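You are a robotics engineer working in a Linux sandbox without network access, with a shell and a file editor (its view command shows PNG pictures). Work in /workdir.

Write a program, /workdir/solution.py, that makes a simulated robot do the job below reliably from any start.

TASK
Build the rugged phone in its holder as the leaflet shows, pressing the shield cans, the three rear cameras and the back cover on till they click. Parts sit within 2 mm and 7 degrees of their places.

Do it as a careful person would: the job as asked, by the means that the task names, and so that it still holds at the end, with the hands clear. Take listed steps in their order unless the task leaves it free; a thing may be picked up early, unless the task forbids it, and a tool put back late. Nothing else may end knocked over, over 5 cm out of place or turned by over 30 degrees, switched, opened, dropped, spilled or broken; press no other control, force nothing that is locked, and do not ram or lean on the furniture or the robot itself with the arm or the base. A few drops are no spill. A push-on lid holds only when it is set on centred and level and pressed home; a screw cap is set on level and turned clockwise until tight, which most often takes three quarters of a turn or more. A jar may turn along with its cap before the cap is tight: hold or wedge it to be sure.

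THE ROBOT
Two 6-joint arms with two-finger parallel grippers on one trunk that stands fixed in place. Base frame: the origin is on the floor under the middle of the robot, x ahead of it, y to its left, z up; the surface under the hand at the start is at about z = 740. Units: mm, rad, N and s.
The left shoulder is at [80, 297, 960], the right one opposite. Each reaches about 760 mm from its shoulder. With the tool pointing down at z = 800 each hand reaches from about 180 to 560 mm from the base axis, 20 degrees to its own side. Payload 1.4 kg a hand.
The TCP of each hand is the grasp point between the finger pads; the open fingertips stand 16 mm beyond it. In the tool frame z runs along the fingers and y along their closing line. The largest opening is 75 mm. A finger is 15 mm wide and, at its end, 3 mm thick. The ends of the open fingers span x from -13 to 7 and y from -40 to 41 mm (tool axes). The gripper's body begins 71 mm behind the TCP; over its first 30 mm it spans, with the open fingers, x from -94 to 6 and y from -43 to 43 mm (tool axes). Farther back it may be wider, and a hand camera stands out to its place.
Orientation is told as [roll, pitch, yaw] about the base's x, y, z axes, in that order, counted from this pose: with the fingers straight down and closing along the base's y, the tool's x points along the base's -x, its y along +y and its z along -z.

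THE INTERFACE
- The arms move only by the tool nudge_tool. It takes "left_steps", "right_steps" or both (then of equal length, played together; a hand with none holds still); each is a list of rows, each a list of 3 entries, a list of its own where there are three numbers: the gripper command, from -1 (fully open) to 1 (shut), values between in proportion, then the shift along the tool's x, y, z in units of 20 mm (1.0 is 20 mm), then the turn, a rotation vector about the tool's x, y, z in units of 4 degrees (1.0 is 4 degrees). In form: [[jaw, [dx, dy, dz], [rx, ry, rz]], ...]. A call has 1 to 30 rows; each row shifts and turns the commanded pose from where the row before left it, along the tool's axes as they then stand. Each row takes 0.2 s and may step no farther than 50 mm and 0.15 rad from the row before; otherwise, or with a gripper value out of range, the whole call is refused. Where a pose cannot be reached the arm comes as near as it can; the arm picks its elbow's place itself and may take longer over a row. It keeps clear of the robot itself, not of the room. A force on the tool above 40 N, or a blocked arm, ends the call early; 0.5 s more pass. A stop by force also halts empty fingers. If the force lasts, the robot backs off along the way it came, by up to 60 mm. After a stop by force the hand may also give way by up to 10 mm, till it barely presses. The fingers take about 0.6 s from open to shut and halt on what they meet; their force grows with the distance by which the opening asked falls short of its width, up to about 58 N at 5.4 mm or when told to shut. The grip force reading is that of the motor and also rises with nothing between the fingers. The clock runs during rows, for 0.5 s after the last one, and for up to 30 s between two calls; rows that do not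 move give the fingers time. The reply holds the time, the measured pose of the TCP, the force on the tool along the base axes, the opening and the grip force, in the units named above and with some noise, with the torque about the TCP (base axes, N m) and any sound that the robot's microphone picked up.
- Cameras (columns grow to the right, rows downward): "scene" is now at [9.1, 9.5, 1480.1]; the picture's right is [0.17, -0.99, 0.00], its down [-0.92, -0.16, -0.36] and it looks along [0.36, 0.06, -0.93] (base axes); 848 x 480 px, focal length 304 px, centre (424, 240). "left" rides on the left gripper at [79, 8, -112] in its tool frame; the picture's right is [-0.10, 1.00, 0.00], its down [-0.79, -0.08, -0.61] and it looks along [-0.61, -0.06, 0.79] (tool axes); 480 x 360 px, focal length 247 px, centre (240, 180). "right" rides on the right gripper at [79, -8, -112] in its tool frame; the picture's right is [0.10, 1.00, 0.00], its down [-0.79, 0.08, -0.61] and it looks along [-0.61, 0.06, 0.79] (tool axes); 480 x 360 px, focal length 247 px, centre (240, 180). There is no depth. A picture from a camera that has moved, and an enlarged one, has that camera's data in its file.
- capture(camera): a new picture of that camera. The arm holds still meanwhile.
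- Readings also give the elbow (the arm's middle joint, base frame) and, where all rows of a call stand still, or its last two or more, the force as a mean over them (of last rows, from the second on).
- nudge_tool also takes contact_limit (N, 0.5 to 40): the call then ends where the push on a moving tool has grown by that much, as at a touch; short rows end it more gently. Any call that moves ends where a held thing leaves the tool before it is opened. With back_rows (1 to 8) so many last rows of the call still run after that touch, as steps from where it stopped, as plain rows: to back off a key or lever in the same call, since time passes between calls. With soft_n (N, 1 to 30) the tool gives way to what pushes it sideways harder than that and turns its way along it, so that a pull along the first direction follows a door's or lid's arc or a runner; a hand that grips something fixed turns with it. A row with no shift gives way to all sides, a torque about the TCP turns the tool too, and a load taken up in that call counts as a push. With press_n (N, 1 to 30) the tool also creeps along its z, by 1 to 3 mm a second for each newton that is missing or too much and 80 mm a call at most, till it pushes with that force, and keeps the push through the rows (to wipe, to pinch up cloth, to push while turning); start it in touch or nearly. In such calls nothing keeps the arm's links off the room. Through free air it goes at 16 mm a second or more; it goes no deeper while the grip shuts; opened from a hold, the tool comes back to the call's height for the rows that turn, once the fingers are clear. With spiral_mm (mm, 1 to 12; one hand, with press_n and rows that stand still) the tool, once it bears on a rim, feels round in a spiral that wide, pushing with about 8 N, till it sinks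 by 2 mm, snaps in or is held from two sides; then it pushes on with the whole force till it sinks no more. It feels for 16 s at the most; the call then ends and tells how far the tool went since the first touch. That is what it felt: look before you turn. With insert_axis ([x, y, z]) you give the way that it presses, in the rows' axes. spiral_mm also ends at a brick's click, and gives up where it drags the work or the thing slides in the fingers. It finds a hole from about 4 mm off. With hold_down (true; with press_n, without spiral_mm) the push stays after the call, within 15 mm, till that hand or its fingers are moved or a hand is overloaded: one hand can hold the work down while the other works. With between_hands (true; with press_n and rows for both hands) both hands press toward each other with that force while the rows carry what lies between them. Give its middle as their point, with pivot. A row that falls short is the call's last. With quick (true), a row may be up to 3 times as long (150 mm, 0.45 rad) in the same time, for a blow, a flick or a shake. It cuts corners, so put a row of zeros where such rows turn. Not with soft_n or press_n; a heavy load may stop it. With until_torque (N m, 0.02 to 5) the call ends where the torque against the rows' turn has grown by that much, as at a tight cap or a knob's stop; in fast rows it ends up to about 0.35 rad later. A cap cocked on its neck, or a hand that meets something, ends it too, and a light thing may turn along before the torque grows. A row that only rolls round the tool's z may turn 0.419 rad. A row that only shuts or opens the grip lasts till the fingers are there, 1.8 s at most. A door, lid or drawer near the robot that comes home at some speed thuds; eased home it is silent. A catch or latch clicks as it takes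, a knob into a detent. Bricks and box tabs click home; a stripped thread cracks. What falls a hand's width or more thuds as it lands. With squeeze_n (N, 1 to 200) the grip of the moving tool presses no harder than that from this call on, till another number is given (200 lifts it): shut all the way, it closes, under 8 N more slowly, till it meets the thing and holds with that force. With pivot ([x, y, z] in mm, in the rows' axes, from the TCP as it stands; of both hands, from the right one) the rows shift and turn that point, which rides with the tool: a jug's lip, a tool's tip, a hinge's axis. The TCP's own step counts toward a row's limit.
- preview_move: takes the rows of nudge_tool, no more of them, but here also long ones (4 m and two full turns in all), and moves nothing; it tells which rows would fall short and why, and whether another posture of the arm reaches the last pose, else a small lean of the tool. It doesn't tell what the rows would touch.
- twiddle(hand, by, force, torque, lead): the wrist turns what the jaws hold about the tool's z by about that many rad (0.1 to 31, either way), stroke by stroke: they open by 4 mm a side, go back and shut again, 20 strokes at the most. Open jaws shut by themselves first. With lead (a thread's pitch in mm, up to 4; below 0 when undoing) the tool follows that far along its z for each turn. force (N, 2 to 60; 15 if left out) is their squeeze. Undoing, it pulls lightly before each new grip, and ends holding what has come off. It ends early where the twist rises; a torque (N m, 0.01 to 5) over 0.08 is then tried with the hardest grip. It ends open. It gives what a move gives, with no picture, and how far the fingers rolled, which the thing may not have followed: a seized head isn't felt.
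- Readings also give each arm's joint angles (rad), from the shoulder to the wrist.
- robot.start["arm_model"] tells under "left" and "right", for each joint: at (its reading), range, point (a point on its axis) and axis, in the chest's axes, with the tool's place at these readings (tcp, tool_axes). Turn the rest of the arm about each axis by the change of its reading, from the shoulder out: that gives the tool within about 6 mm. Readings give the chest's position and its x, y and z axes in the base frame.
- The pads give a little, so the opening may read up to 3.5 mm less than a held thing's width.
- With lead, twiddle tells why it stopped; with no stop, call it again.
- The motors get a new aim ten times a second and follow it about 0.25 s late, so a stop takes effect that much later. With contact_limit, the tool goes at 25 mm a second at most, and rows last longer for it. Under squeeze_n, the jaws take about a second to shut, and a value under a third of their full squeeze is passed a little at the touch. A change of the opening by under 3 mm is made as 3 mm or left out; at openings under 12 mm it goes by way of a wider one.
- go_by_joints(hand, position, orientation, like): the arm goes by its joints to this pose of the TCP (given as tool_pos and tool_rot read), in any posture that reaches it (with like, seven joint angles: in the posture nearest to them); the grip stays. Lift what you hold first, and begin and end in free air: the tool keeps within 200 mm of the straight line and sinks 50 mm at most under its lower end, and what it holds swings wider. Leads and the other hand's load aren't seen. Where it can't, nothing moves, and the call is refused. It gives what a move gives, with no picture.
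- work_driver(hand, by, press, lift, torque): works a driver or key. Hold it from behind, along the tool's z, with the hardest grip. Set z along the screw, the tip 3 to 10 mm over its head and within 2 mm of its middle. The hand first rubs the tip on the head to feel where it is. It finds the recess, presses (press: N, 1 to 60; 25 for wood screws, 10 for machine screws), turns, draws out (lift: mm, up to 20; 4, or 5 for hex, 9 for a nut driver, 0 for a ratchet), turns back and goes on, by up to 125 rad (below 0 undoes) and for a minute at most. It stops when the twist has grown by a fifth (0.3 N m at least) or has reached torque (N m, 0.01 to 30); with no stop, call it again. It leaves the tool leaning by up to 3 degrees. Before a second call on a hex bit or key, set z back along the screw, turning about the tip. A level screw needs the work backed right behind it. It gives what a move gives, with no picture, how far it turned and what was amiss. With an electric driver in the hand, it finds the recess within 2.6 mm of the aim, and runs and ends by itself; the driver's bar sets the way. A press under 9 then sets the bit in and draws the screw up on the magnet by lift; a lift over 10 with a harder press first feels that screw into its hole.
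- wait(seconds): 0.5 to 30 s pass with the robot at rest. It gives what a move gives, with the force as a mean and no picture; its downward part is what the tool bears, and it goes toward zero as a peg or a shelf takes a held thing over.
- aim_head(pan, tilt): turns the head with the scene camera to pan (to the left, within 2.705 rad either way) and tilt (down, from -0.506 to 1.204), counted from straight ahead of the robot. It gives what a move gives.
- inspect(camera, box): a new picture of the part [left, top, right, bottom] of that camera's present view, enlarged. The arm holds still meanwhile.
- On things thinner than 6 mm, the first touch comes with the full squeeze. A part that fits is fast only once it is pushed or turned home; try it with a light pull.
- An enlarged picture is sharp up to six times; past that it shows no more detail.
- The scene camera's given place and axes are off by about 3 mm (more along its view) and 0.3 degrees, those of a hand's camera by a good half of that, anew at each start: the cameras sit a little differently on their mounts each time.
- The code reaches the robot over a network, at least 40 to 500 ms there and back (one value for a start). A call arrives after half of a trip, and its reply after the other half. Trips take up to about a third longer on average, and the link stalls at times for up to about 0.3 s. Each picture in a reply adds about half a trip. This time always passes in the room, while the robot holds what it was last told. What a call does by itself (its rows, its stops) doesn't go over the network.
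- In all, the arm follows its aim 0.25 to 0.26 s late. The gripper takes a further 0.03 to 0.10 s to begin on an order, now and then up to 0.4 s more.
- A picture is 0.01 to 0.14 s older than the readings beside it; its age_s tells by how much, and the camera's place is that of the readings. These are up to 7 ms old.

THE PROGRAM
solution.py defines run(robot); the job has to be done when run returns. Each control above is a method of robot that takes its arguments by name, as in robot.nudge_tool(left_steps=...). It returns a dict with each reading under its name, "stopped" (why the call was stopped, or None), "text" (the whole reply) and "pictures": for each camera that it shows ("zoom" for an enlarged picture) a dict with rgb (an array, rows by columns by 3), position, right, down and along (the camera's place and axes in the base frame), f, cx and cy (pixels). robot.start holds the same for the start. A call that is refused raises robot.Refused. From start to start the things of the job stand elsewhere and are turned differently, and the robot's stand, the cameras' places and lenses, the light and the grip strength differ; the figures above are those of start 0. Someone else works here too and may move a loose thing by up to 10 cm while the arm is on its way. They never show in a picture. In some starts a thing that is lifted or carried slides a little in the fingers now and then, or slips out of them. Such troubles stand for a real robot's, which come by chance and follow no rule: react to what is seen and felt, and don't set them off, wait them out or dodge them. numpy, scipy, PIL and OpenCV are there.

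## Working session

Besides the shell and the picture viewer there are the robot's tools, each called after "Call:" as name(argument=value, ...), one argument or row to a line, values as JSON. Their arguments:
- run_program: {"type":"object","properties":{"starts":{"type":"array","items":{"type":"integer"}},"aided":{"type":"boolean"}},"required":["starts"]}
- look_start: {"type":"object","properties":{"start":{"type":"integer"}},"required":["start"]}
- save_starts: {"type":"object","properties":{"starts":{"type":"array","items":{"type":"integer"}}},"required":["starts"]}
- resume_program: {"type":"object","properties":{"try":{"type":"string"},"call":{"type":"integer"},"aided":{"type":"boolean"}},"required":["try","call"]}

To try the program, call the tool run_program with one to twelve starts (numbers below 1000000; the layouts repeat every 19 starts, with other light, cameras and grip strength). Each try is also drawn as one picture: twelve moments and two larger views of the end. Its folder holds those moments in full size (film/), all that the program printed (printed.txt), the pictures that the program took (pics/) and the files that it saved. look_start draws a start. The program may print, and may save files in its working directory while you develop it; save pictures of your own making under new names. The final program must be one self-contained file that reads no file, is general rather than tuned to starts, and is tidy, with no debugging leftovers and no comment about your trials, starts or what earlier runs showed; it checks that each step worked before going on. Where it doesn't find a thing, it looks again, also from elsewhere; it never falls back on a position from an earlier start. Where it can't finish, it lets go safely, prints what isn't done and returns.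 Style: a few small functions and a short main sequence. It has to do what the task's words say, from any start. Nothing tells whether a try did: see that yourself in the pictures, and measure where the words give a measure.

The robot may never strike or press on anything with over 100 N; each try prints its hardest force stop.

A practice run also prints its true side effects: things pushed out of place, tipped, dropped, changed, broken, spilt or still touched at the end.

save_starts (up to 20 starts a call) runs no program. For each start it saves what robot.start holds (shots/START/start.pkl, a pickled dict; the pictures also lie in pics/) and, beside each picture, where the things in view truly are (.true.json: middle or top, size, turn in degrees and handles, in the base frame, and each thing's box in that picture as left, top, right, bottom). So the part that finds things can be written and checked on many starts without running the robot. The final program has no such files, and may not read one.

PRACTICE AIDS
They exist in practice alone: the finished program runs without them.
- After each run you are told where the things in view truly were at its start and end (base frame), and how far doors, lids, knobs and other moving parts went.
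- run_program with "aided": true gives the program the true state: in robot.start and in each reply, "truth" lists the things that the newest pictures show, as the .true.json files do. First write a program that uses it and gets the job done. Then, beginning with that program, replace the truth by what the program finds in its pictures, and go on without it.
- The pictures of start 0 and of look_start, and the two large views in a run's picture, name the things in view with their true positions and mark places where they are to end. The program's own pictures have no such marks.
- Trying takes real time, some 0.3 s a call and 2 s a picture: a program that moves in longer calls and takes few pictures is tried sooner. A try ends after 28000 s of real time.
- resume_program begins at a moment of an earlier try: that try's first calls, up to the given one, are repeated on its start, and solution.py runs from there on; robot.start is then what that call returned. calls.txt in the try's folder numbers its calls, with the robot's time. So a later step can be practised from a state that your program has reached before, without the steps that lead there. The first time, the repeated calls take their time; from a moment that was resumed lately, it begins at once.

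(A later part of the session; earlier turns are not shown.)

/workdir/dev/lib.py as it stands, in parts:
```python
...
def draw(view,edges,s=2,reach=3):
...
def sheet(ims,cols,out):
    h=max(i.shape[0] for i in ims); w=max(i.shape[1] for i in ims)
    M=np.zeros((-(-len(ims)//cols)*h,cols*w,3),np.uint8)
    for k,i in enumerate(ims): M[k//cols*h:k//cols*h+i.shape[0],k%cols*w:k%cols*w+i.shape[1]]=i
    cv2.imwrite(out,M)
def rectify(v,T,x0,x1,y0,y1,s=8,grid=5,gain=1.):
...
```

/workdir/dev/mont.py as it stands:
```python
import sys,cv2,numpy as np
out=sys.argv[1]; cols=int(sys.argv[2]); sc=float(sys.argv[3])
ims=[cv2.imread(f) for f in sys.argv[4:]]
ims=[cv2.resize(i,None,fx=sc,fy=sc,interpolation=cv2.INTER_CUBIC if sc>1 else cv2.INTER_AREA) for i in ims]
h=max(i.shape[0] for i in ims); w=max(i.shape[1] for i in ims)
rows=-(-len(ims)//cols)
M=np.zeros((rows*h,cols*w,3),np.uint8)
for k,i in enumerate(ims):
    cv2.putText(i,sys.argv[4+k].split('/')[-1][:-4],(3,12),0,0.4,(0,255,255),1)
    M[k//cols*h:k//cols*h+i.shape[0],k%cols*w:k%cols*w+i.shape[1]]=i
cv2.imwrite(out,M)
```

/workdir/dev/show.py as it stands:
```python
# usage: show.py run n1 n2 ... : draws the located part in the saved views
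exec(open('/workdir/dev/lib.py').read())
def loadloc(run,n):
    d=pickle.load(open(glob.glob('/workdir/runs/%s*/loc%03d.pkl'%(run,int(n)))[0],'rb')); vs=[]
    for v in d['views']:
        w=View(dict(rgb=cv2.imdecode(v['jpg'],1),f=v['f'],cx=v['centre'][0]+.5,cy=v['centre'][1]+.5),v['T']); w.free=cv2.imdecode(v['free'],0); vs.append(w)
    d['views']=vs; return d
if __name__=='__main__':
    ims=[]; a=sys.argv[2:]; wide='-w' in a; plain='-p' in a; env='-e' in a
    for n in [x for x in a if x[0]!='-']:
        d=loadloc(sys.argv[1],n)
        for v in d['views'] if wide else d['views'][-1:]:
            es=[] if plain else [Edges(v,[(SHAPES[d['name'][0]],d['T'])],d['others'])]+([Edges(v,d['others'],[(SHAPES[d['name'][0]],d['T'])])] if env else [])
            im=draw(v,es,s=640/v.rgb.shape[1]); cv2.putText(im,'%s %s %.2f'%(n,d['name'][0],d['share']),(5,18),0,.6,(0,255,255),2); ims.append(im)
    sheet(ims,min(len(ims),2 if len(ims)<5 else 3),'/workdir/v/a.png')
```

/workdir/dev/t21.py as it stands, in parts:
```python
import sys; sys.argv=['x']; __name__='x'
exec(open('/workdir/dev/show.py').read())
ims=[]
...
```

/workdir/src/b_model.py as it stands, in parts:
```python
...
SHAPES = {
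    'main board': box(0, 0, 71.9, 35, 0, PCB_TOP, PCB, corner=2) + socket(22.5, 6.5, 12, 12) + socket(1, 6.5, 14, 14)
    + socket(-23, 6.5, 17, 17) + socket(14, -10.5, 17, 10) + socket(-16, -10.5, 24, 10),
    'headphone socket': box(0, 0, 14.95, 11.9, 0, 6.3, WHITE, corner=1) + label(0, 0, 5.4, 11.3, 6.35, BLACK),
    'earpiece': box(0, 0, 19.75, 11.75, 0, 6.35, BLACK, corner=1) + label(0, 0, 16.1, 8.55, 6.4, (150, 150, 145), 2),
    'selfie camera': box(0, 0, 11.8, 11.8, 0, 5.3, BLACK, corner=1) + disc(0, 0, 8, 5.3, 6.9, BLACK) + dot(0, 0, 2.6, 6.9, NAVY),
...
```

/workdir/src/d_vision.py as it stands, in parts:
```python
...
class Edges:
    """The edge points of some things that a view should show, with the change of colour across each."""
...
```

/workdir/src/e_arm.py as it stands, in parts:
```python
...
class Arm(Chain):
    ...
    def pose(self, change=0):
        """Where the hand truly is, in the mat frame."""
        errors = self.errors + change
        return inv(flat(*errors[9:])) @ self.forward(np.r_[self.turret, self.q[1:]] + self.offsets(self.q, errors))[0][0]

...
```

Call:
run_program(
  starts=[1,4,5,6,12,16],
  aided=true,
)

```text
start 1: the program ran to its end; ended at 219 s after 123 calls; force stops 0; side effects: none; picture: runs/028_start1/film.png
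truly, at the start (base frame, mm): earpiece middle [603.0, 161.0, 759.0], turned 0.0 degrees; selfie camera middle [603.0, 211.0, 759.0], turned -90.0 degrees; headphone socket middle [603.0, 258.0, 759.0], turned -90.0 degrees; loudspeaker middle [603.0, -319.0, 759.0], turned -90.0 degrees; vibration motor middle [603.0, -379.0, 759.0], turned -90.0 degrees; sim reader middle [538.0, -319.0, 759.0], turned 0.0 degrees; antenna strip middle [548.0, -379.0, 759.0], turned -90.0 degrees; antenna strip middle [503.0, -379.0, 759.0], turned -90.0 degrees; main board middle [563.0, 96.0, 758.0], turned -90.0 degrees; camera bracket middle [406.0, 291.0, 749.0], turned 93.0 degrees; charge port board middle [433.0, -319.0, 758.0], turned -90.0 degrees; port guard middle [433.0, -379.0, 759.0], turned -90.0 degrees; flat battery middle [573.0, -232.0, 760.0], turned -90.0 degrees; charging coil middle [438.0, -234.0, 758.0], turned -90.0 degrees; long shield can middle [533.0, 161.0, 758.0], turned -90.0 degrees; short shield can middle [533.0, 211.0, 758.0], turned 0.0 degrees
truly, at the end (base frame, mm): earpiece middle [603.0, 161.0, 759.0], turned 0.0 degrees; selfie camera middle [603.0, 211.0, 759.0], turned -90.0 degrees; headphone socket middle [603.0, 258.0, 759.0], turned -90.0 degrees; loudspeaker middle [603.0, -319.0, 759.0], turned -90.0 degrees; vibration motor middle [603.0, -379.0, 759.0], turned -90.0 degrees; sim reader middle [538.0, -319.0, 759.0], turned 0.0 degrees; antenna strip middle [548.0, -379.0, 759.0], turned -90.0 degrees; antenna strip middle [503.0, -379.0, 759.0], turned -90.0 degrees; main board middle [563.0, 96.0, 758.0], turned -90.0 degrees; camera bracket middle [406.0, 291.0, 749.0], turned 93.0 degrees; charge port board middle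 [433.0, -319.0, 758.0], turned -90.0 degrees; port guard middle [433.0, -379.0, 759.0], turned -90.0 degrees; flat battery middle [573.0, -232.0, 760.0], turned -90.0 degrees; charging coil middle [438.0, -234.0, 758.0], turned -90.0 degrees; long shield can middle [533.0, 161.0, 758.0], turned -90.0 degrees; short shield can middle [533.0, 211.0, 758.0], turned 0.0 degrees

start 4: the program ran to its end; ended at 156 s after 85 calls; force stops 0; side effects: none; picture: runs/028_start4/film.png
truly, at the start (base frame, mm): earpiece middle [503.0, 311.0, 759.0], turned 0.0 degrees; selfie camera middle [503.0, 361.0, 759.0], turned -90.0 degrees; headphone socket middle [503.0, 408.0, 759.0], turned -90.0 degrees; loudspeaker middle [503.0, -169.0, 759.0], turned -90.0 degrees; vibration motor middle [503.0, -229.0, 759.0], turned -90.0 degrees; sim reader middle [438.0, -169.0, 759.0], turned 0.0 degrees; antenna strip middle [448.0, -229.0, 759.0], turned -90.0 degrees; antenna strip middle [403.0, -229.0, 759.0], turned -90.0 degrees; main board middle [463.0, 246.0, 758.0], turned -90.0 degrees; camera bracket middle [379.0, 231.0, 753.0], turned 175.0 degrees; charge port board middle [333.0, -169.0, 758.0], turned -90.0 degrees; port guard middle [333.0, -229.0, 759.0], turned -90.0 degrees; flat battery middle [473.0, -82.0, 760.0], turned -90.0 degrees; charging coil middle [338.0, -84.0, 758.0], turned -90.0 degrees; long shield can middle [433.0, 311.0, 758.0], turned -90.0 degrees; short shield can middle [433.0, 361.0, 758.0], turned 0.0 degrees
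truly, at the end (base frame, mm): earpiece middle [503.0, 311.0, 759.0], turned 0.0 degrees; selfie camera middle [503.0, 361.0, 759.0], turned -90.0 degrees; headphone socket middle [503.0, 408.0, 759.0], turned -90.0 degrees; loudspeaker middle [503.0, -169.0, 759.0], turned -90.0 degrees; vibration motor middle [503.0, -229.0, 759.0], turned -90.0 degrees; sim reader middle [438.0, -169.0, 759.0], turned 0.0 degrees; antenna strip middle [448.0, -229.0, 759.0], turned -90.0 degrees; antenna strip middle [403.0, -229.0, 759.0], turned -90.0 degrees; main board middle [463.0, 246.0, 758.0], turned -90.0 degrees; camera bracket middle [379.0, 231.0, 753.0], turned 175.0 degrees; charge port board middle [333.0, -169.0, 758.0], turned -90.0 degrees; port guard middle [333.0, -229.0, 759.0], turned -90.0 degrees; flat battery middle [473.0, -82.0, 760.0], turned -90.0 degrees; charging coil middle [338.0, -84.0, 758.0], turned -90.0 degrees; long shield can middle [433.0, 311.0, 758.0], turned -90.0 degrees; short shield can middle [433.0, 361.0, 758.0], turned 0.0 degrees

start 5: the program crashed; ended at 379 s after 204 calls; force stops 0; side effects: none; picture: runs/028_start5/film.png
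truly, at the start (base frame, mm): earpiece middle [503.0, 311.0, 759.0], turned 0.0 degrees; selfie camera middle [503.0, 361.0, 759.0], turned -90.0 degrees; headphone socket middle [503.0, 408.0, 759.0], turned -90.0 degrees; loudspeaker middle [503.0, -169.0, 759.0], turned -90.0 degrees; vibration motor middle [503.0, -229.0, 759.0], turned -90.0 degrees; sim reader middle [438.0, -169.0, 759.0], turned 0.0 degrees; antenna strip middle [448.0, -229.0, 759.0], turned -90.0 degrees; antenna strip middle [403.0, -229.0, 759.0], turned -90.0 degrees; main board middle [463.0, 246.0, 758.0], turned -90.0 degrees; camera bracket middle [438.0, 424.0, 751.0], turned -64.0 degrees; charge port board middle [333.0, -169.0, 758.0], turned -90.0 degrees; port guard middle [333.0, -229.0, 759.0], turned -90.0 degrees; flat battery middle [473.0, -82.0, 760.0], turned -90.0 degrees; charging coil middle [338.0, -84.0, 758.0], turned -90.0 degrees; long shield can middle [433.0, 311.0, 758.0], turned -90.0 degrees; short shield can middle [433.0, 361.0, 758.0], turned 0.0 degrees
truly, at the end (base frame, mm): earpiece middle [503.0, 311.0, 759.0], turned 0.0 degrees; selfie camera middle [503.0, 361.0, 759.0], turned -90.0 degrees; headphone socket middle [503.0, 408.0, 759.0], turned -90.0 degrees; loudspeaker middle [503.0, -169.0, 759.0], turned -90.0 degrees; vibration motor middle [503.0, -229.0, 759.0], turned -90.0 degrees; sim reader middle [438.0, -169.0, 759.0], turned 0.0 degrees; antenna strip middle [448.0, -229.0, 759.0], turned -90.0 degrees; antenna strip middle [403.0, -229.0, 759.0], turned -90.0 degrees; main board middle [463.0, 246.0, 758.0], turned -90.0 degrees; camera bracket middle [438.0, 424.0, 751.0], turned -64.0 degrees; charge port board middle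 [333.0, -169.0, 758.0], turned -90.0 degrees; port guard middle [333.0, -229.0, 759.0], turned -90.0 degrees; flat battery middle [473.0, -82.0, 760.0], turned -90.0 degrees; charging coil middle [338.0, -84.0, 758.0], turned -90.0 degrees; long shield can middle [433.0, 311.0, 758.0], turned -90.0 degrees; short shield can middle [433.0, 361.0, 758.0], turned 0.0 degrees
Traceback (most recent call last):
  File "solution.py", line 1170, in run
    find(bench,name); say('REFOUND',name,brief(inv(T)@bench.where[name]))
    ~~~~^^^^^^^^^^^^
  File "solution.py", line 1015, in find
    raise Failed('the %s is not to be found' % name)
<run_path>.Failed: the medium camera is not to be found

start 6: the program ran to its end; ended at 324 s after 182 calls; force stops 0; side effects: none; picture: runs/028_start6/film.png
truly, at the start (base frame, mm): earpiece middle [553.0, 211.0, 759.0], turned 0.0 degrees; selfie camera middle [553.0, 261.0, 759.0], turned -90.0 degrees; headphone socket middle [553.0, 308.0, 759.0], turned -90.0 degrees; loudspeaker middle [553.0, -269.0, 759.0], turned -90.0 degrees; vibration motor middle [553.0, -329.0, 759.0], turned -90.0 degrees; sim reader middle [488.0, -269.0, 759.0], turned 0.0 degrees; antenna strip middle [498.0, -329.0, 759.0], turned -90.0 degrees; antenna strip middle [453.0, -329.0, 759.0], turned -90.0 degrees; main board middle [513.0, 146.0, 758.0], turned -90.0 degrees; camera bracket middle [295.0, 186.0, 751.0], turned -35.0 degrees; charge port board middle [383.0, -269.0, 758.0], turned -90.0 degrees; port guard middle [383.0, -329.0, 759.0], turned -90.0 degrees; flat battery middle [523.0, -182.0, 760.0], turned -90.0 degrees; charging coil middle [388.0, -184.0, 758.0], turned -90.0 degrees; long shield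 can middle [483.0, 211.0, 758.0], turned -90.0 degrees; short shield can middle [483.0, 261.0, 758.0], turned 0.0 degrees
truly, at the end (base frame, mm): earpiece middle [553.0, 211.0, 759.0], turned 0.0 degrees; selfie camera middle [553.0, 261.0, 759.0], turned -90.0 degrees; headphone socket middle [553.0, 308.0, 759.0], turned -90.0 degrees; loudspeaker middle [553.0, -269.0, 759.0], turned -90.0 degrees; vibration motor middle [553.0, -329.0, 759.0], turned -90.0 degrees; sim reader middle [488.0, -269.0, 759.0], turned 0.0 degrees; antenna strip middle [498.0, -329.0, 759.0], turned -90.0 degrees; antenna strip middle [453.0, -329.0, 759.0], turned -90.0 degrees; main board middle [513.0, 146.0, 758.0], turned -90.0 degrees; charge port board middle [383.0, -269.0, 758.0], turned -90.0 degrees; port guard middle [383.0, -329.0, 759.0], turned -90.0 degrees; flat battery middle [523.0, -182.0, 760.0], turned -90.0 degrees; charging coil middle [388.0, -184.0, 758.0], turned -90.0 degrees; long shield can middle [483.0, 211.0, 758.0], turned -90.0 degrees; short shield can middle [483.0, 261.0, 758.0], turned 0.0 degrees; rugged back cover middle [357.0, -36.0, 760.0], turned -81.0 degrees

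start 12: the program ran to its end; ended at 258 s after 125 calls; force stops 0; side effects: none; picture: runs/028_start12/film.png
truly, at the start (base frame, mm): earpiece middle [603.0, 361.0, 759.0], turned 0.0 degrees; selfie camera middle [603.0, 411.0, 759.0], turned -90.0 degrees; headphone socket middle [603.0, 458.0, 759.0], turned -90.0 degrees; loudspeaker middle [603.0, -119.0, 759.0], turned -90.0 degrees; vibration motor middle [603.0, -179.0, 759.0], turned -90.0 degrees; sim reader middle [538.0, -119.0, 759.0], turned 0.0 degrees; antenna strip middle [548.0, -179.0, 759.0], turned -90.0 degrees; antenna strip middle [503.0, -179.0, 759.0], turned -90.0 degrees; main board middle [563.0, 296.0, 758.0], turned -90.0 degrees; camera bracket middle [541.0, 451.0, 751.0], turned 120.0 degrees; charge port board middle [433.0, -119.0, 758.0], turned -90.0 degrees; port guard middle [433.0, -179.0, 759.0], turned -90.0 degrees; flat battery middle [573.0, -32.0, 760.0], turned -90.0 degrees; charging coil middle [438.0, -34.0, 758.0], turned -90.0 degrees; long shield can middle [533.0, 361.0, 758.0], turned -90.0 degrees; short shield can middle [533.0, 411.0, 758.0], turned 0.0 degrees
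truly, at the end (base frame, mm): earpiece middle [603.0, 361.0, 759.0], turned 0.0 degrees; selfie camera middle [603.0, 411.0, 759.0], turned -90.0 degrees; headphone socket middle [603.0, 458.0, 759.0], turned -90.0 degrees; loudspeaker middle [603.0, -119.0, 759.0], turned -90.0 degrees; vibration motor middle [603.0, -179.0, 759.0], turned -90.0 degrees; sim reader middle [538.0, -119.0, 759.0], turned 0.0 degrees; antenna strip middle [548.0, -179.0, 759.0], turned -90.0 degrees; antenna strip middle [503.0, -179.0, 759.0], turned -90.0 degrees; main board middle [563.0, 296.0, 758.0], turned -90.0 degrees; camera bracket middle [541.0, 451.0, 751.0], turned 120.0 degrees; charge port board middle [433.0, -119.0, 758.0], turned -90.0 degrees; port guard middle [433.0, -179.0, 759.0], turned -90.0 degrees; flat battery middle [573.0, -32.0, 760.0], turned -90.0 degrees; charging coil middle [438.0, -34.0, 758.0], turned -90.0 degrees; long shield can middle [533.0, 361.0, 758.0], turned -90.0 degrees; short shield can middle [533.0, 411.0, 758.0], turned 0.0 degrees

start 16: the program crashed; ended at 262 s after 140 calls; force stops 0; side effects: none; picture: runs/028_start16/film.png
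truly, at the start (base frame, mm): earpiece middle [503.0, 261.0, 759.0], turned 0.0 degrees; selfie camera middle [503.0, 311.0, 759.0], turned -90.0 degrees; headphone socket middle [503.0, 358.0, 759.0], turned -90.0 degrees; loudspeaker middle [503.0, -219.0, 759.0], turned -90.0 degrees; vibration motor middle [503.0, -279.0, 759.0], turned -90.0 degrees; sim reader middle [438.0, -219.0, 759.0], turned 0.0 degrees; antenna strip middle [448.0, -279.0, 759.0], turned -90.0 degrees; antenna strip middle [403.0, -279.0, 759.0], turned -90.0 degrees; main board middle [463.0, 196.0, 758.0], turned -90.0 degrees; camera bracket middle [284.0, 375.0, 751.0], turned 47.0 degrees; charge port board middle [333.0, -219.0, 758.0], turned -90.0 degrees; port guard middle [333.0, -279.0, 759.0], turned -90.0 degrees; flat battery middle [473.0, -132.0, 760.0], turned -90.0 degrees; charging coil middle [338.0, -134.0, 758.0], turned -90.0 degrees; long shield can middle [433.0, 261.0, 758.0], turned -90.0 degrees; short shield can middle [433.0, 311.0, 758.0], turned 0.0 degrees
truly, at the end (base frame, mm): earpiece middle [503.0, 261.0, 759.0], turned 0.0 degrees; selfie camera middle [503.0, 311.0, 759.0], turned -90.0 degrees; headphone socket middle [503.0, 358.0, 759.0], turned -90.0 degrees; vibration motor middle [503.0, -279.0, 759.0], turned -90.0 degrees; antenna strip middle [448.0, -279.0, 759.0], turned -90.0 degrees; main board middle [463.0, 196.0, 758.0], turned -90.0 degrees; camera bracket middle [284.0, 375.0, 751.0], turned 47.0 degrees; charge port board middle [333.0, -219.0, 758.0], turned -90.0 degrees; port guard middle [333.0, -279.0, 759.0], turned -90.0 degrees; flat battery middle [473.0, -132.0, 760.0], turned -90.0 degrees; charging coil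 middle [338.0, -134.0, 758.0], turned -90.0 degrees; long shield can middle [433.0, 261.0, 758.0], turned -90.0 degrees; short shield can middle [433.0, 311.0, 758.0], turned 0.0 degrees; large camera middle [363.0, 261.0, 760.0], turned -90.0 degrees; medium camera middle [363.0, 311.0, 760.0], turned -90.0 degrees; small camera middle [363.0, 358.0, 760.0], turned -90.0 degrees
Traceback (most recent call last):
  File "solution.py", line 1164, in run
    find(bench,name); T=bench.where[name]; say('FOUND',name,(bench.mat@T)[:3,3],round(yaw_of(T),1),bench.arms[0].reply['clock'])
    ~~~~^^^^^^^^^^^^
  File "solution.py", line 1015, in find
    raise Failed('the %s is not to be found' % name)
<run_path>.Failed: the camera bracket is not to be found
```

```bash
cd /workdir; for r in runs/028*; do echo == $r; cat $r/log.txt | sed 's/np.float64//g; s/\[[0-9]*\]\[[0-9]*\]\[[0-9]*\]\[/[/' | grep -v 'first look' | cut -c1-170; done
```

```text
== runs/028_start1
[1]mat [566.26 -66.6  747.54] -0.3 0.81
  search back cover None 0.46 [-185.06    4.29    0.  ] 6
tips left 0.016 [1.12 0.52 1.39]
mount left [-100.  180.   36.] [ 0.63  1.69 -0.45] 0.76
[5]   examined back cover [(0.96), (0.2), (0.69), (0.25)] [-183.57    7.06   -0.54] 4.0 lean 0.7
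[6]   level 0.96 [-183.83    6.93   -0.04] 4.0
FOUND back cover [382.47 -58.72 747.68] 4.0 48.4
  search camera bracket None 0.255 [-155.06  337.14    0.  ] 0
[10]   examined camera bracket [(0.23), (0.03), (0.09), (0.05)] [-151.62  346.59   -1.88] 178.7 lean 31.7
tips right 0.07 [-0.07  1.83 -1.05]
mount right [ -80. -180.   36.] [ 1.83 -0.56  0.89] 0.85
  search camera bracket (-150, -270, 0) 0.091 [-126.18 -309.36   13.3 ] -180
  search camera bracket (-150, -90, 0) 0.178 [-184.64   -2.2    23.32] 96
[14]   examined camera bracket [(0.27), (0.04), (0.18), (0.0)] [-182.51    3.2    17.09] 94.0 lean 2.4
  search camera bracket (-150, 90, 0) 0.151 [-139.3   160.56    7.85] -180
[18]   examined camera bracket [(0.21), (0.01), (0.2), (0.15)] [-134.34  161.43    0.34] 2.6 lean 8.4
  search camera bracket (-150, 270, 0) 0.225 [-151.24  358.91   -8.  ] -174
[22]   examined camera bracket [(0.6), (0.05), (0.38), (0.01)] [-154.03  353.65   -1.49] -177.4 lean 23.6
FOUND camera bracket [414.06 287.84 745.93] -177.4 167.5
  search short shield can [ 72.98 276.86   0.  ] 0.335 [-28.18 274.92   7.85] -90
[26]   examined short shield can [(0.98), (0.06), (0.98), (0.06)] [-26.93 275.17   8.07] 89.9 lean 3.0
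[27]   level 0.87 [-26.96 275.19   7.88] 90.0
REFOUND short shield can [ 0.19 -0.04  0.03] [-0.1  0.   0. ]
  search vibration motor [  95.76 -399.95    0.  ] 0.469 [  49.61 -311.49    0.  ] -150
[31]   examined vibration motor [(0.69), (0.73), (0.76), (0.82)] [  43.25 -315.12    7.87] 120.0 lean 0.9
[32]   level 0.86 [  43.2  -315.07    7.86] 120.0
REFOUND vibration motor [ 0.2  -0.07  0.01] [ -0.3  -0.1 120. ]
end 197 200.6
== runs/028_start12
[1]mat [560.28 134.17 748.44] -0.15 0.79
  search back cover None 0.6 [-136.49  -22.86    0.  ] -180
tips left 0.037 [-0.55 -2.09 -1.07]
mount left [-100.  120.   36.] [-2.13 -0.93  0.64] 0.62
[5]   examined back cover [(0.96), (0.21), (0.68), (0.18)] [-134.62  -21.79   -0.97] -179.2 lean 0.3
[6]   level 0.88 [-135.1   -21.53   -0.03] -179.1
FOUND back cover [425.12 113.   748.41] -179.1 50.4
  search camera bracket None 0.448 [-19.34 314.29   0.  ] -150
[10]   examined camera bracket [(0.37), (0.01), (0.24), (0.02)] [-19.18 315.     0.36] -149.4 lean 0.4
[11]   level 0.34 [-18.94 315.07   0.02] -149.5
tips right 0.041 [-1.02 -0.4  -0.44]
mount right [-100. -180.   36.] [-0.3 -1.1 -0.3] 0.79
  search camera bracket (-150, -270, 0) 0.084 [-260.83 -175.17   -8.  ] -90
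  search camera bracket (-150, -90, 0) 0.182 [-137.79  -21.42   23.37] 90
[15]   examined camera bracket [(0.51), (0.0), (0.51), (0.0)] [-135.17  -17.7    16.46] -89.2 lean 7.8
FOUND camera bracket [425.07 116.81 764.9 ] -89.2 140.8
  search sim reader [ -55.49 -160.78    0.  ] 0.448 [ -15.49 -256.93    0.  ] -84
[19]   examined sim reader [(0.68), (0.29), (0.68), (0.29)] [ -21.14 -255.4     7.06] 90.8 lean 3.7
REFOUND sim reader [-0.4  -0.86 -0.79] [-3.5 -1.3  0.8]
  search short shield can [-124.79  254.1     0.  ] 0.314 [-18.64 274.87   0.  ] -84
[23]   examined short shield can [(0.31), (0.25), (0.31), (0.25)] [-23.6  274.42   1.83] 90.4 lean 16.8
  search short shield can None 0.338 [-102.36 -107.28   13.68] -138
[27]   examined short shield can [(0.04), (0.02), (0.04), (0.02)] [-102.48 -100.38   12.48] 41.9 lean 1.5
[28]   level 0.03 [-103.41 -100.08   13.8 ] 40.5
  search short shield can (-150, -270, 0) 0.195 [-229.25 -276.89   -8.  ] -90
[32]   examined short shield can [(0.96), (0.1), (0.96), (0.1)] [-221.22 -268.27   -7.64] 89.9 lean 31.0
REFOUND short shield can [-543.27  194.22  -15.49] [-31.   -0.   -0.1]
end 214 237.6
== runs/028_start16
[1]mat [457.91  31.31 747.17] 0.21 0.29
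[2]mat [457.85  30.71 747.53] 0.16 0.29
[3]mat [453.36  27.12 748.96] -0.79 0.69
  search back cover None 0.17 [-262.66 -204.91   -8.  ] -180
tips left 0.121 [-1.69 -2.57  2.46]
mount left [-100.  120.   36.] [-2.73  0.37 -2.82] 0.68
tips right 0.012 [ 1.    0.92 -0.22]
mount right [ -80. -180.   36.] [0.82 0.73 0.83] 0.82
  search back cover (-150, -270, 0) 0.082 [-268.97 -257.72   -8.  ] 0
  search back cover (-150, -90, 0) 0.406 [-120.    -25.38    0.  ] 6
[7]   examined back cover [(0.96), (0.27), (0.65), (0.24)] [-118.59  -24.76   -0.95] 3.8 lean 0.4
[8]   level 0.88 [-119.06  -25.06   -0.03] 3.7
FOUND back cover [333.99   3.72 751.91] 3.7 110.0
  search camera bracket None 0.261 [-159.34  324.29    0.  ] 144
[12]   examined camera bracket [(0.27), (0.02), (0.31), (0.03)] [-170.16  333.83    0.67] 136.6 lean 7.1
  search camera bracket (-150, -270, 0) 0.136 [-280.83 -203.24   -8.  ] -90
  search camera bracket (-150, -90, 0) 0.142 [-281.55  -16.15   -8.  ] -90
  search camera bracket (-150, 90, 0) 0.138 [-122.77  -19.82   23.35] 96
  search camera bracket (-150, 270, 0) 0.332 [-176.92  339.23    0.  ] 138
[16]   examined camera bracket [(0.46), (0.03), (0.37), (0.02)] [-175.98  339.05    0.4 ] 136.9 lean 6.5
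  search camera bracket (0, -270, 0) 0.165 [  13.35 -166.91   14.85] -90
[20]   examined camera bracket [(0.23), (0.1), (0.2), (0.08)] [  21.84 -172.97   15.43] -91.6 lean 6.8
  search camera bracket (0, -90, 0) 0.179 [  12.1  -162.65   14.85] -90
[24]   examined camera bracket [(0.27), (0.1), (0.12), (0.08)] [  25.28 -175.64   10.49] -88.5 lean 6.3
  search camera bracket (0, 90, 0) 0.174 [150.08 103.7   -8.  ] 96
[28]   examined camera bracket [(0.2), (0.06), (0.15), (0.09)] [135.87 100.52  -7.86] -85.7 lean 21.1
  search camera bracket (0, 270, 0) 0.13 [ -5.85 170.16   9.35] -180
== runs/028_start4
[1]mat [461.06  81.91 749.94] 0.01 0.73
  search back cover None 0.512 [-143.63   -2.86    0.  ] 0
tips left 3.212 [ 1.79 -2.44  6.16]
tips left 0.109 [-0.71 -1.85  3.43]
mount left [-160.  160.   36.] [-1.91  1.68 -3.03] 0.73
[5]   examined back cover [(0.97), (0.29), (0.64), (0.33)] [-141.75   -0.01   -0.73] 0.1 lean 0.6
[6]   level 0.94 [-142.15   -0.19   -0.04] 0.0
FOUND back cover [318.91  81.7  749.7 ] 0.0 56.0
  search camera bracket None 0.281 [-80.77 144.29   0.  ] -96
[10]   examined camera bracket [(0.74), (0.07), (0.48), (0.08)] [-81.6  145.1    2.18] -94.6 lean 6.6
FOUND camera bracket [379.44 227.   752.  ] -94.6 80.7
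tips right 0.064 [-0.02 -0.26 -1.28]
mount right [ -80. -180.   36.] [-0.26 -0.82  0.99] 0.82
  search headphone socket [-55.   341.92   0.  ] 0.382 [ 50.39 321.15   0.  ] -174
[14]   examined headphone socket [(0.91), (0.26), (0.91), (0.26)] [ 42.94 322.09   8.38] -0.1 lean 1.9
[15]   level 0.79 [ 42.98 322.14   7.88] 0.1
REFOUND headphone socket [-0.02  0.14  0.03] [ 0.1 -0.   0.1]
  search vibration motor [ 122.83 -254.77    0.  ] 0.412 [  43.69 -315.55    7.85] -138
[19]   examined vibration motor [(0.91), (0.92), (0.92), (0.92)] [  43.02 -314.97    8.18] -48.2 lean 1.1
[20]   level 0.85 [  43.1  -314.93    7.89] -48.2
REFOUND vibration motor [0.1  0.07 0.04] [  0.1  -0.2 -48.2]
end 134 135.9
== runs/028_start5
[1]mat [455.3   83.83 751.25] -0.1 0.69
  search back cover None 0.599 [-160.77  -22.86    0.  ] -12
tips left 0.078 [-1.39 -0.56 -0.36]
mount left [-100.  120.   36.] [-0.69 -1.27 -0.52] 0.66
[5]   examined back cover [(0.95), (0.18), (0.73), (0.22)] [-159.77  -21.82   -0.6 ] -12.5 lean 0.6
[6]   level 0.92 [-160.06  -21.97   -0.03] -12.6
FOUND back cover [295.19  62.13 751.14] -12.6 48.2
  search camera bracket None 0.301 [-23.63 335.71   0.  ] 30
[10]   examined camera bracket [(0.51), (0.01), (0.46), (0.02)] [-22.11 338.01   0.7 ] 25.7 lean 0.2
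[11]   level 0.44 [-21.73 338.01   0.03] 25.7
tips right 0.027 [ 0.81 -2.34 -2.48]
mount right [ -80. -180.   36.] [-2.41 -1.06  2.31] 0.84
  search camera bracket (-150, -270, 0) 0.119 [-280.83 -203.99   -8.  ] -90
  search camera bracket (-150, -90, 0) 0.173 [-161.31  -20.1    23.34] 78
[15]   examined camera bracket [(0.57), (0.0), (0.58), (0.0)] [-164.55  -22.6    20.39] 73.3 lean 20.9
FOUND camera bracket [290.71  61.44 771.56] 73.3 128.2
  search medium camera [-173.05  210.07    0.  ] 0.285 [-97.76 274.74   7.85] -180
[19]   examined medium camera [(0.07), (0.07), (0.07), (0.07)] [-100.01  285.68    6.96] 0.2 lean 20.7
  search medium camera None 0.352 [  5.66 372.55  -8.  ] -48
[23]   examined medium camera [(0.09), (0.08), (0.09), (0.08)] [  2.06 361.06  -5.97] -50.2 lean 19.2
  search medium camera (-150, -270, 0) 0.156 [-151.54 -256.15    0.  ] -36
[27]   examined medium camera [(0.05), (0.07), (0.06), (0.03)] [-149.44 -256.73    1.84] -35.3 lean 20.9
  search medium camera (-150, -90, 0) 0.214 [-189.11  -46.98   30.05] 144
[31]   examined medium camera [(0.05), (0.05), (0.05), (0.05)] [-187.79  -44.88   29.3 ] -33.8 lean 11.0
  search medium camera (-150, 90, 0) 0.256 [-54.62 100.77   0.  ] 138
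[35]   examined medium camera [(0.07), (0.04), (0.08), (0.07)] [-41.35  97.36   3.26] -41.6 lean 4.2
  search medium camera (-150, 270, 0) 0.284 [-97.2  274.65   7.85] -180
[39]   examined medium camera [(0.06), (0.04), (0.05), (0.04)] [-102.74  284.2     8.81] 0.8 lean 11.4
  search medium camera (0, -270, 0) 0.293 [  22.07 -177.36   14.85] -180
[43]   examined medium camera [(0.23), (0.22), (0.22), (0.22)] [  24.22 -173.13   13.96] 4.4 lean 9.9
  search medium camera (0, -90, 0) 0.28 [  21.33 -171.09   14.85] -180
[47]   examined medium camera [(0.22), (0.22), (0.22), (0.22)] [  24.98 -182.12   12.48] 0.7 lean 2.5
  search medium camera (0, 90, 0) 0.258 [-23.67 172.28   9.35] -180
[51]   examined medium camera [(0.09), (0.09), (0.08), (0.09)] [-15.49 178.05  12.11] 1.7 lean 6.8
  search medium camera (0, 270, 0) 0.25 [-97.21 279.91   7.85] -48
[55]   examined medium camera [(0.07), (0.06), (0.06), (0.07)] [-99.37 285.53   7.19] 40.4 lean 13.6
== runs/028_start6
[1]mat [498.73 -15.76 748.55] 0.12 0.42
  search back cover None 0.495 [-153.63  -22.86    0.  ] 12
tips left 0.024 [-0.89  0.04 -0.19]
mount left [-100.  120.   36.] [-0.05 -0.82 -0.4 ] 0.74
[5]   examined back cover [(0.97), (0.19), (0.65), (0.18)] [-152.76  -21.67   -0.71] 9.4 lean 0.5
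[6]   level 0.95 [-153.06  -21.88   -0.06] 9.4
FOUND back cover [345.71 -37.95 748.73] 9.4 47.0
  search camera bracket None 0.318 [-215.06  198.57    0.  ] 54
[10]   examined camera bracket [(0.65), (0.05), (0.48), (0.04)] [-214.7   200.16    0.13] 54.9 lean 0.2
[11]   level 0.64 [-214.64  200.15    0.03] 54.9
FOUND camera bracket [283.68 183.95 749.22] 54.9 72.1
tips right 0.133 [-1.93 -1.24  2.19]
mount right [ -80. -180.   36.] [-1.05 -0.27 -2.98] 0.83
  search medium camera [-104.83  175.31    0.  ] 0.363 [-97.8  275.25   7.85] -180
[15]   examined medium camera [(0.09), (0.1), (0.09), (0.09)] [-98.27 280.82   5.88] -4.7 lean 17.8
  search medium camera None 0.326 [ -75.06 -281.43    0.  ] -174
[19]   examined medium camera [(0.05), (0.06), (0.05), (0.06)] [ -59.9  -299.04    3.42] 5.9 lean 25.0
  search medium camera (-150, -270, 0) 0.211 [-150.77 -256.15    0.  ] -24
[23]   examined medium camera [(0.09), (0.09), (0.07), (0.09)] [-147.91 -253.59    2.42] -23.1 lean 8.8
  search medium camera (-150, -90, 0) 0.241 [-170.    -55.64   23.64] 174
[27]   examined medium camera [(0.07), (0.08), (0.07), (0.08)] [-160.77  -56.78   22.7 ] 0.2 lean 10.1
  search medium camera (-150, 90, 0) 0.254 [-54.62 100.     0.  ] 144
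[31]   examined medium camera [(0.04), (0.04), (0.05), (0.03)] [-39.32 101.73   0.82] -36.0 lean 14.0
  search medium camera (-150, 270, 0) 0.32 [-97.97 274.7    7.85] -180
[35]   examined medium camera [(0.1), (0.09), (0.09), (0.07)] [-100.96  285.97    7.47] 4.6 lean 24.2
  search medium camera (0, -270, 0) 0.335 [  21.9  -177.2    14.85] -180
[39]   examined medium camera [(0.25), (0.24), (0.26), (0.24)] [  24.45 -174.88   13.43] -0.5 lean 4.0
  search medium camera (0, -90, 0) 0.319 [  20.93 -172.92   14.85] -180
[43]   examined medium camera [(0.24), (0.25), (0.24), (0.24)] [  24.34 -172.85   13.76] 5.1 lean 10.6
  search medium camera (0, 90, 0) 0.248 [ 34.62 229.23   0.  ] -6
[47]   examined medium camera [(0.86), (0.86), (0.86), (0.86)] [ 45.33 225.58  -0.35] -9.9 lean 15.3
REFOUND medium camera [142.33 -49.42  -8.2 ] [-14.9   3.4  -9.6]
  search near antenna strip [ -41.54 -216.2     0.  ] 0.355 [ -53.08 -317.74    0.  ] -180
[51]   examined near antenna strip [(0.51), (0.08), (0.51), (0.08)] [ -50.23 -317.19   -1.29] -0.6 lean 6.8
REFOUND near antenna strip [ 6.77 -2.19 -9.14] [-1.6 -6.6 -0.7]
end 284 305.7
```

```bash
cd /workdir && cat > dev/s2.py <<'EOF'
# usage: s2.py run_start:n ... draws both zoom views
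exec(open('/workdir/dev/show.py').read().split("if __name__")[0])
ims=[]
for a in sys.argv[1:]:
    r,n=a.split(':'); d=loadloc(r,n)
    for v in d['views'][1::2]:
        im=draw(v,[Edges(v,[(SHAPES[d['name'][0]],d['T'])],d['others'])],s=1); cv2.putText(im,'%s %.2f'%(a,d['share']),(5,18),0,.5,(0,255,255),1); ims.append(im)
sheet(ims,min(len(ims),4 if len(ims)>4 else 2),'/workdir/v/a.png')
EOF
sed -i "s#/workdir/runs/%s\*/loc#/workdir/runs/%s/loc#; s#%(run,int(n)))#%(run if '_' in run else run+'*',int(n)))#" dev/show.py
python3 dev/s2.py 028_start12:11 028_start5:11 028_start16:13 028_start1:19; python3 dev/mont.py v/b.png 1 1 runs/028_start16/pics/009_scene.png runs/028_start6/pics/009_scene.png
```

```text
(no output)
```

View /workdir/v/a.png

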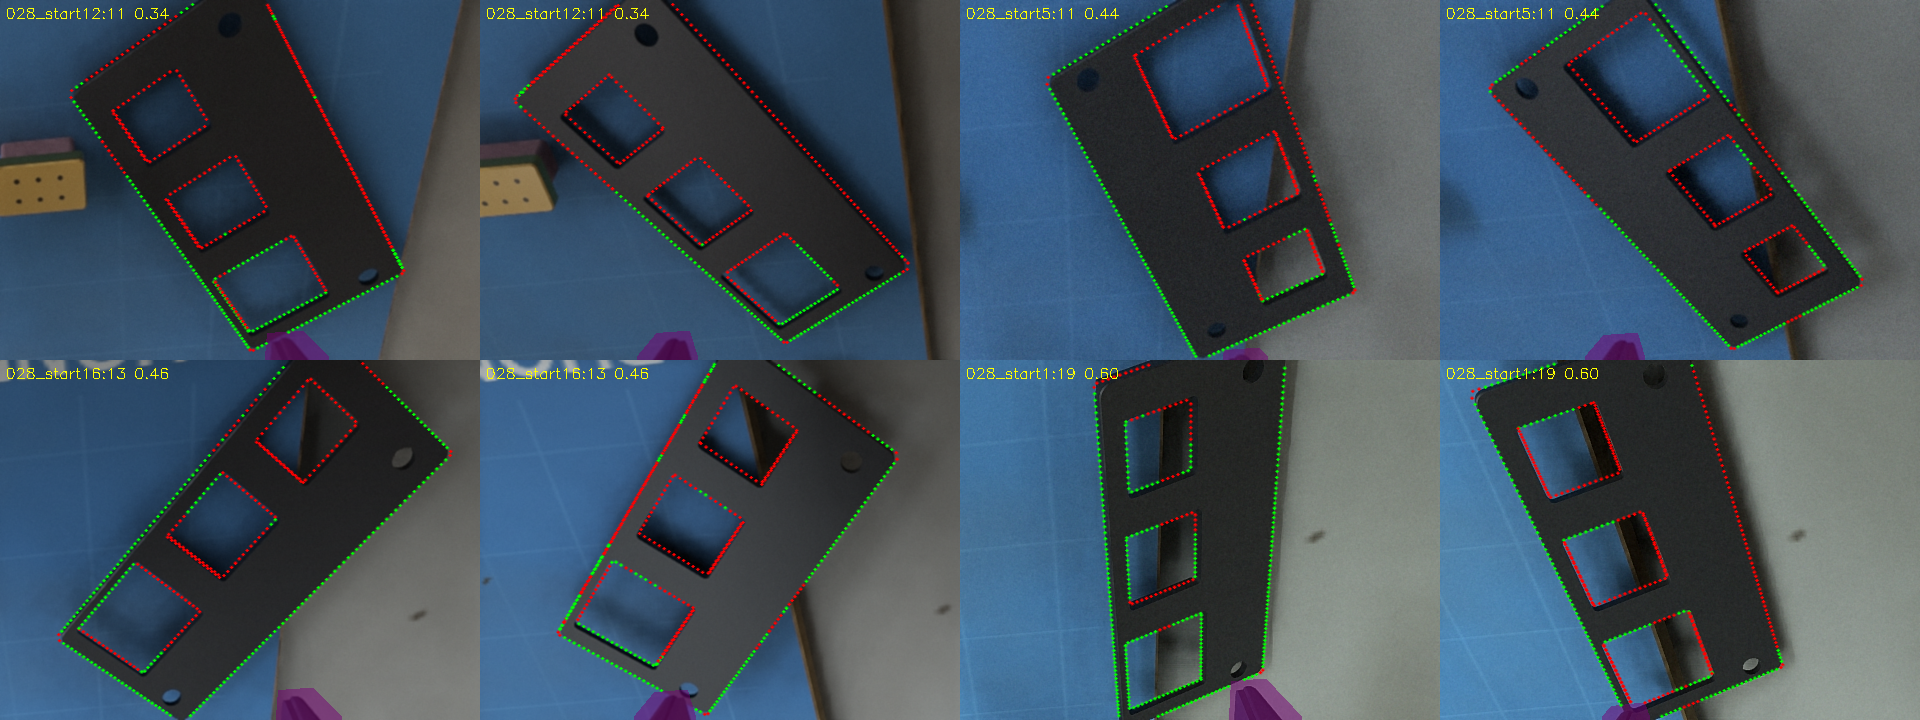

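View /workdir/v/b.png

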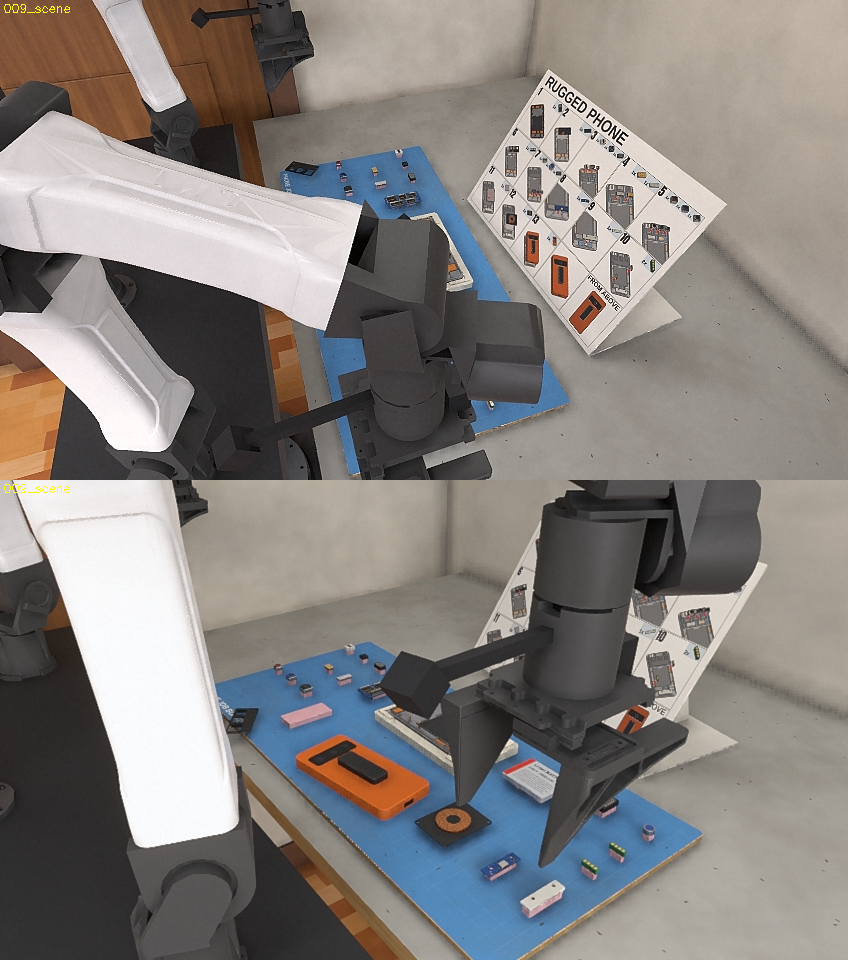

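```bash
cd /workdir && cat > dev/t23.py <<'EOF'
exec(open('/workdir/dev/show.py').read().split("if __name__")[0])
ims=[]
for a in ['028_start12:11','028_start6:11','028_start4:7']:
    r,n=a.split(':'); d=loadloc(r,n)
    for v in d['views'][1::2]:
        ims.append(rectify(v,d['T']@pose((0,0,5.5)),-40,40,-22,22,s=10,gain=2))
sheet(ims,2,'/workdir/v/a.png')
EOF
python3 dev/t23.py
```

```text
(no output)
```

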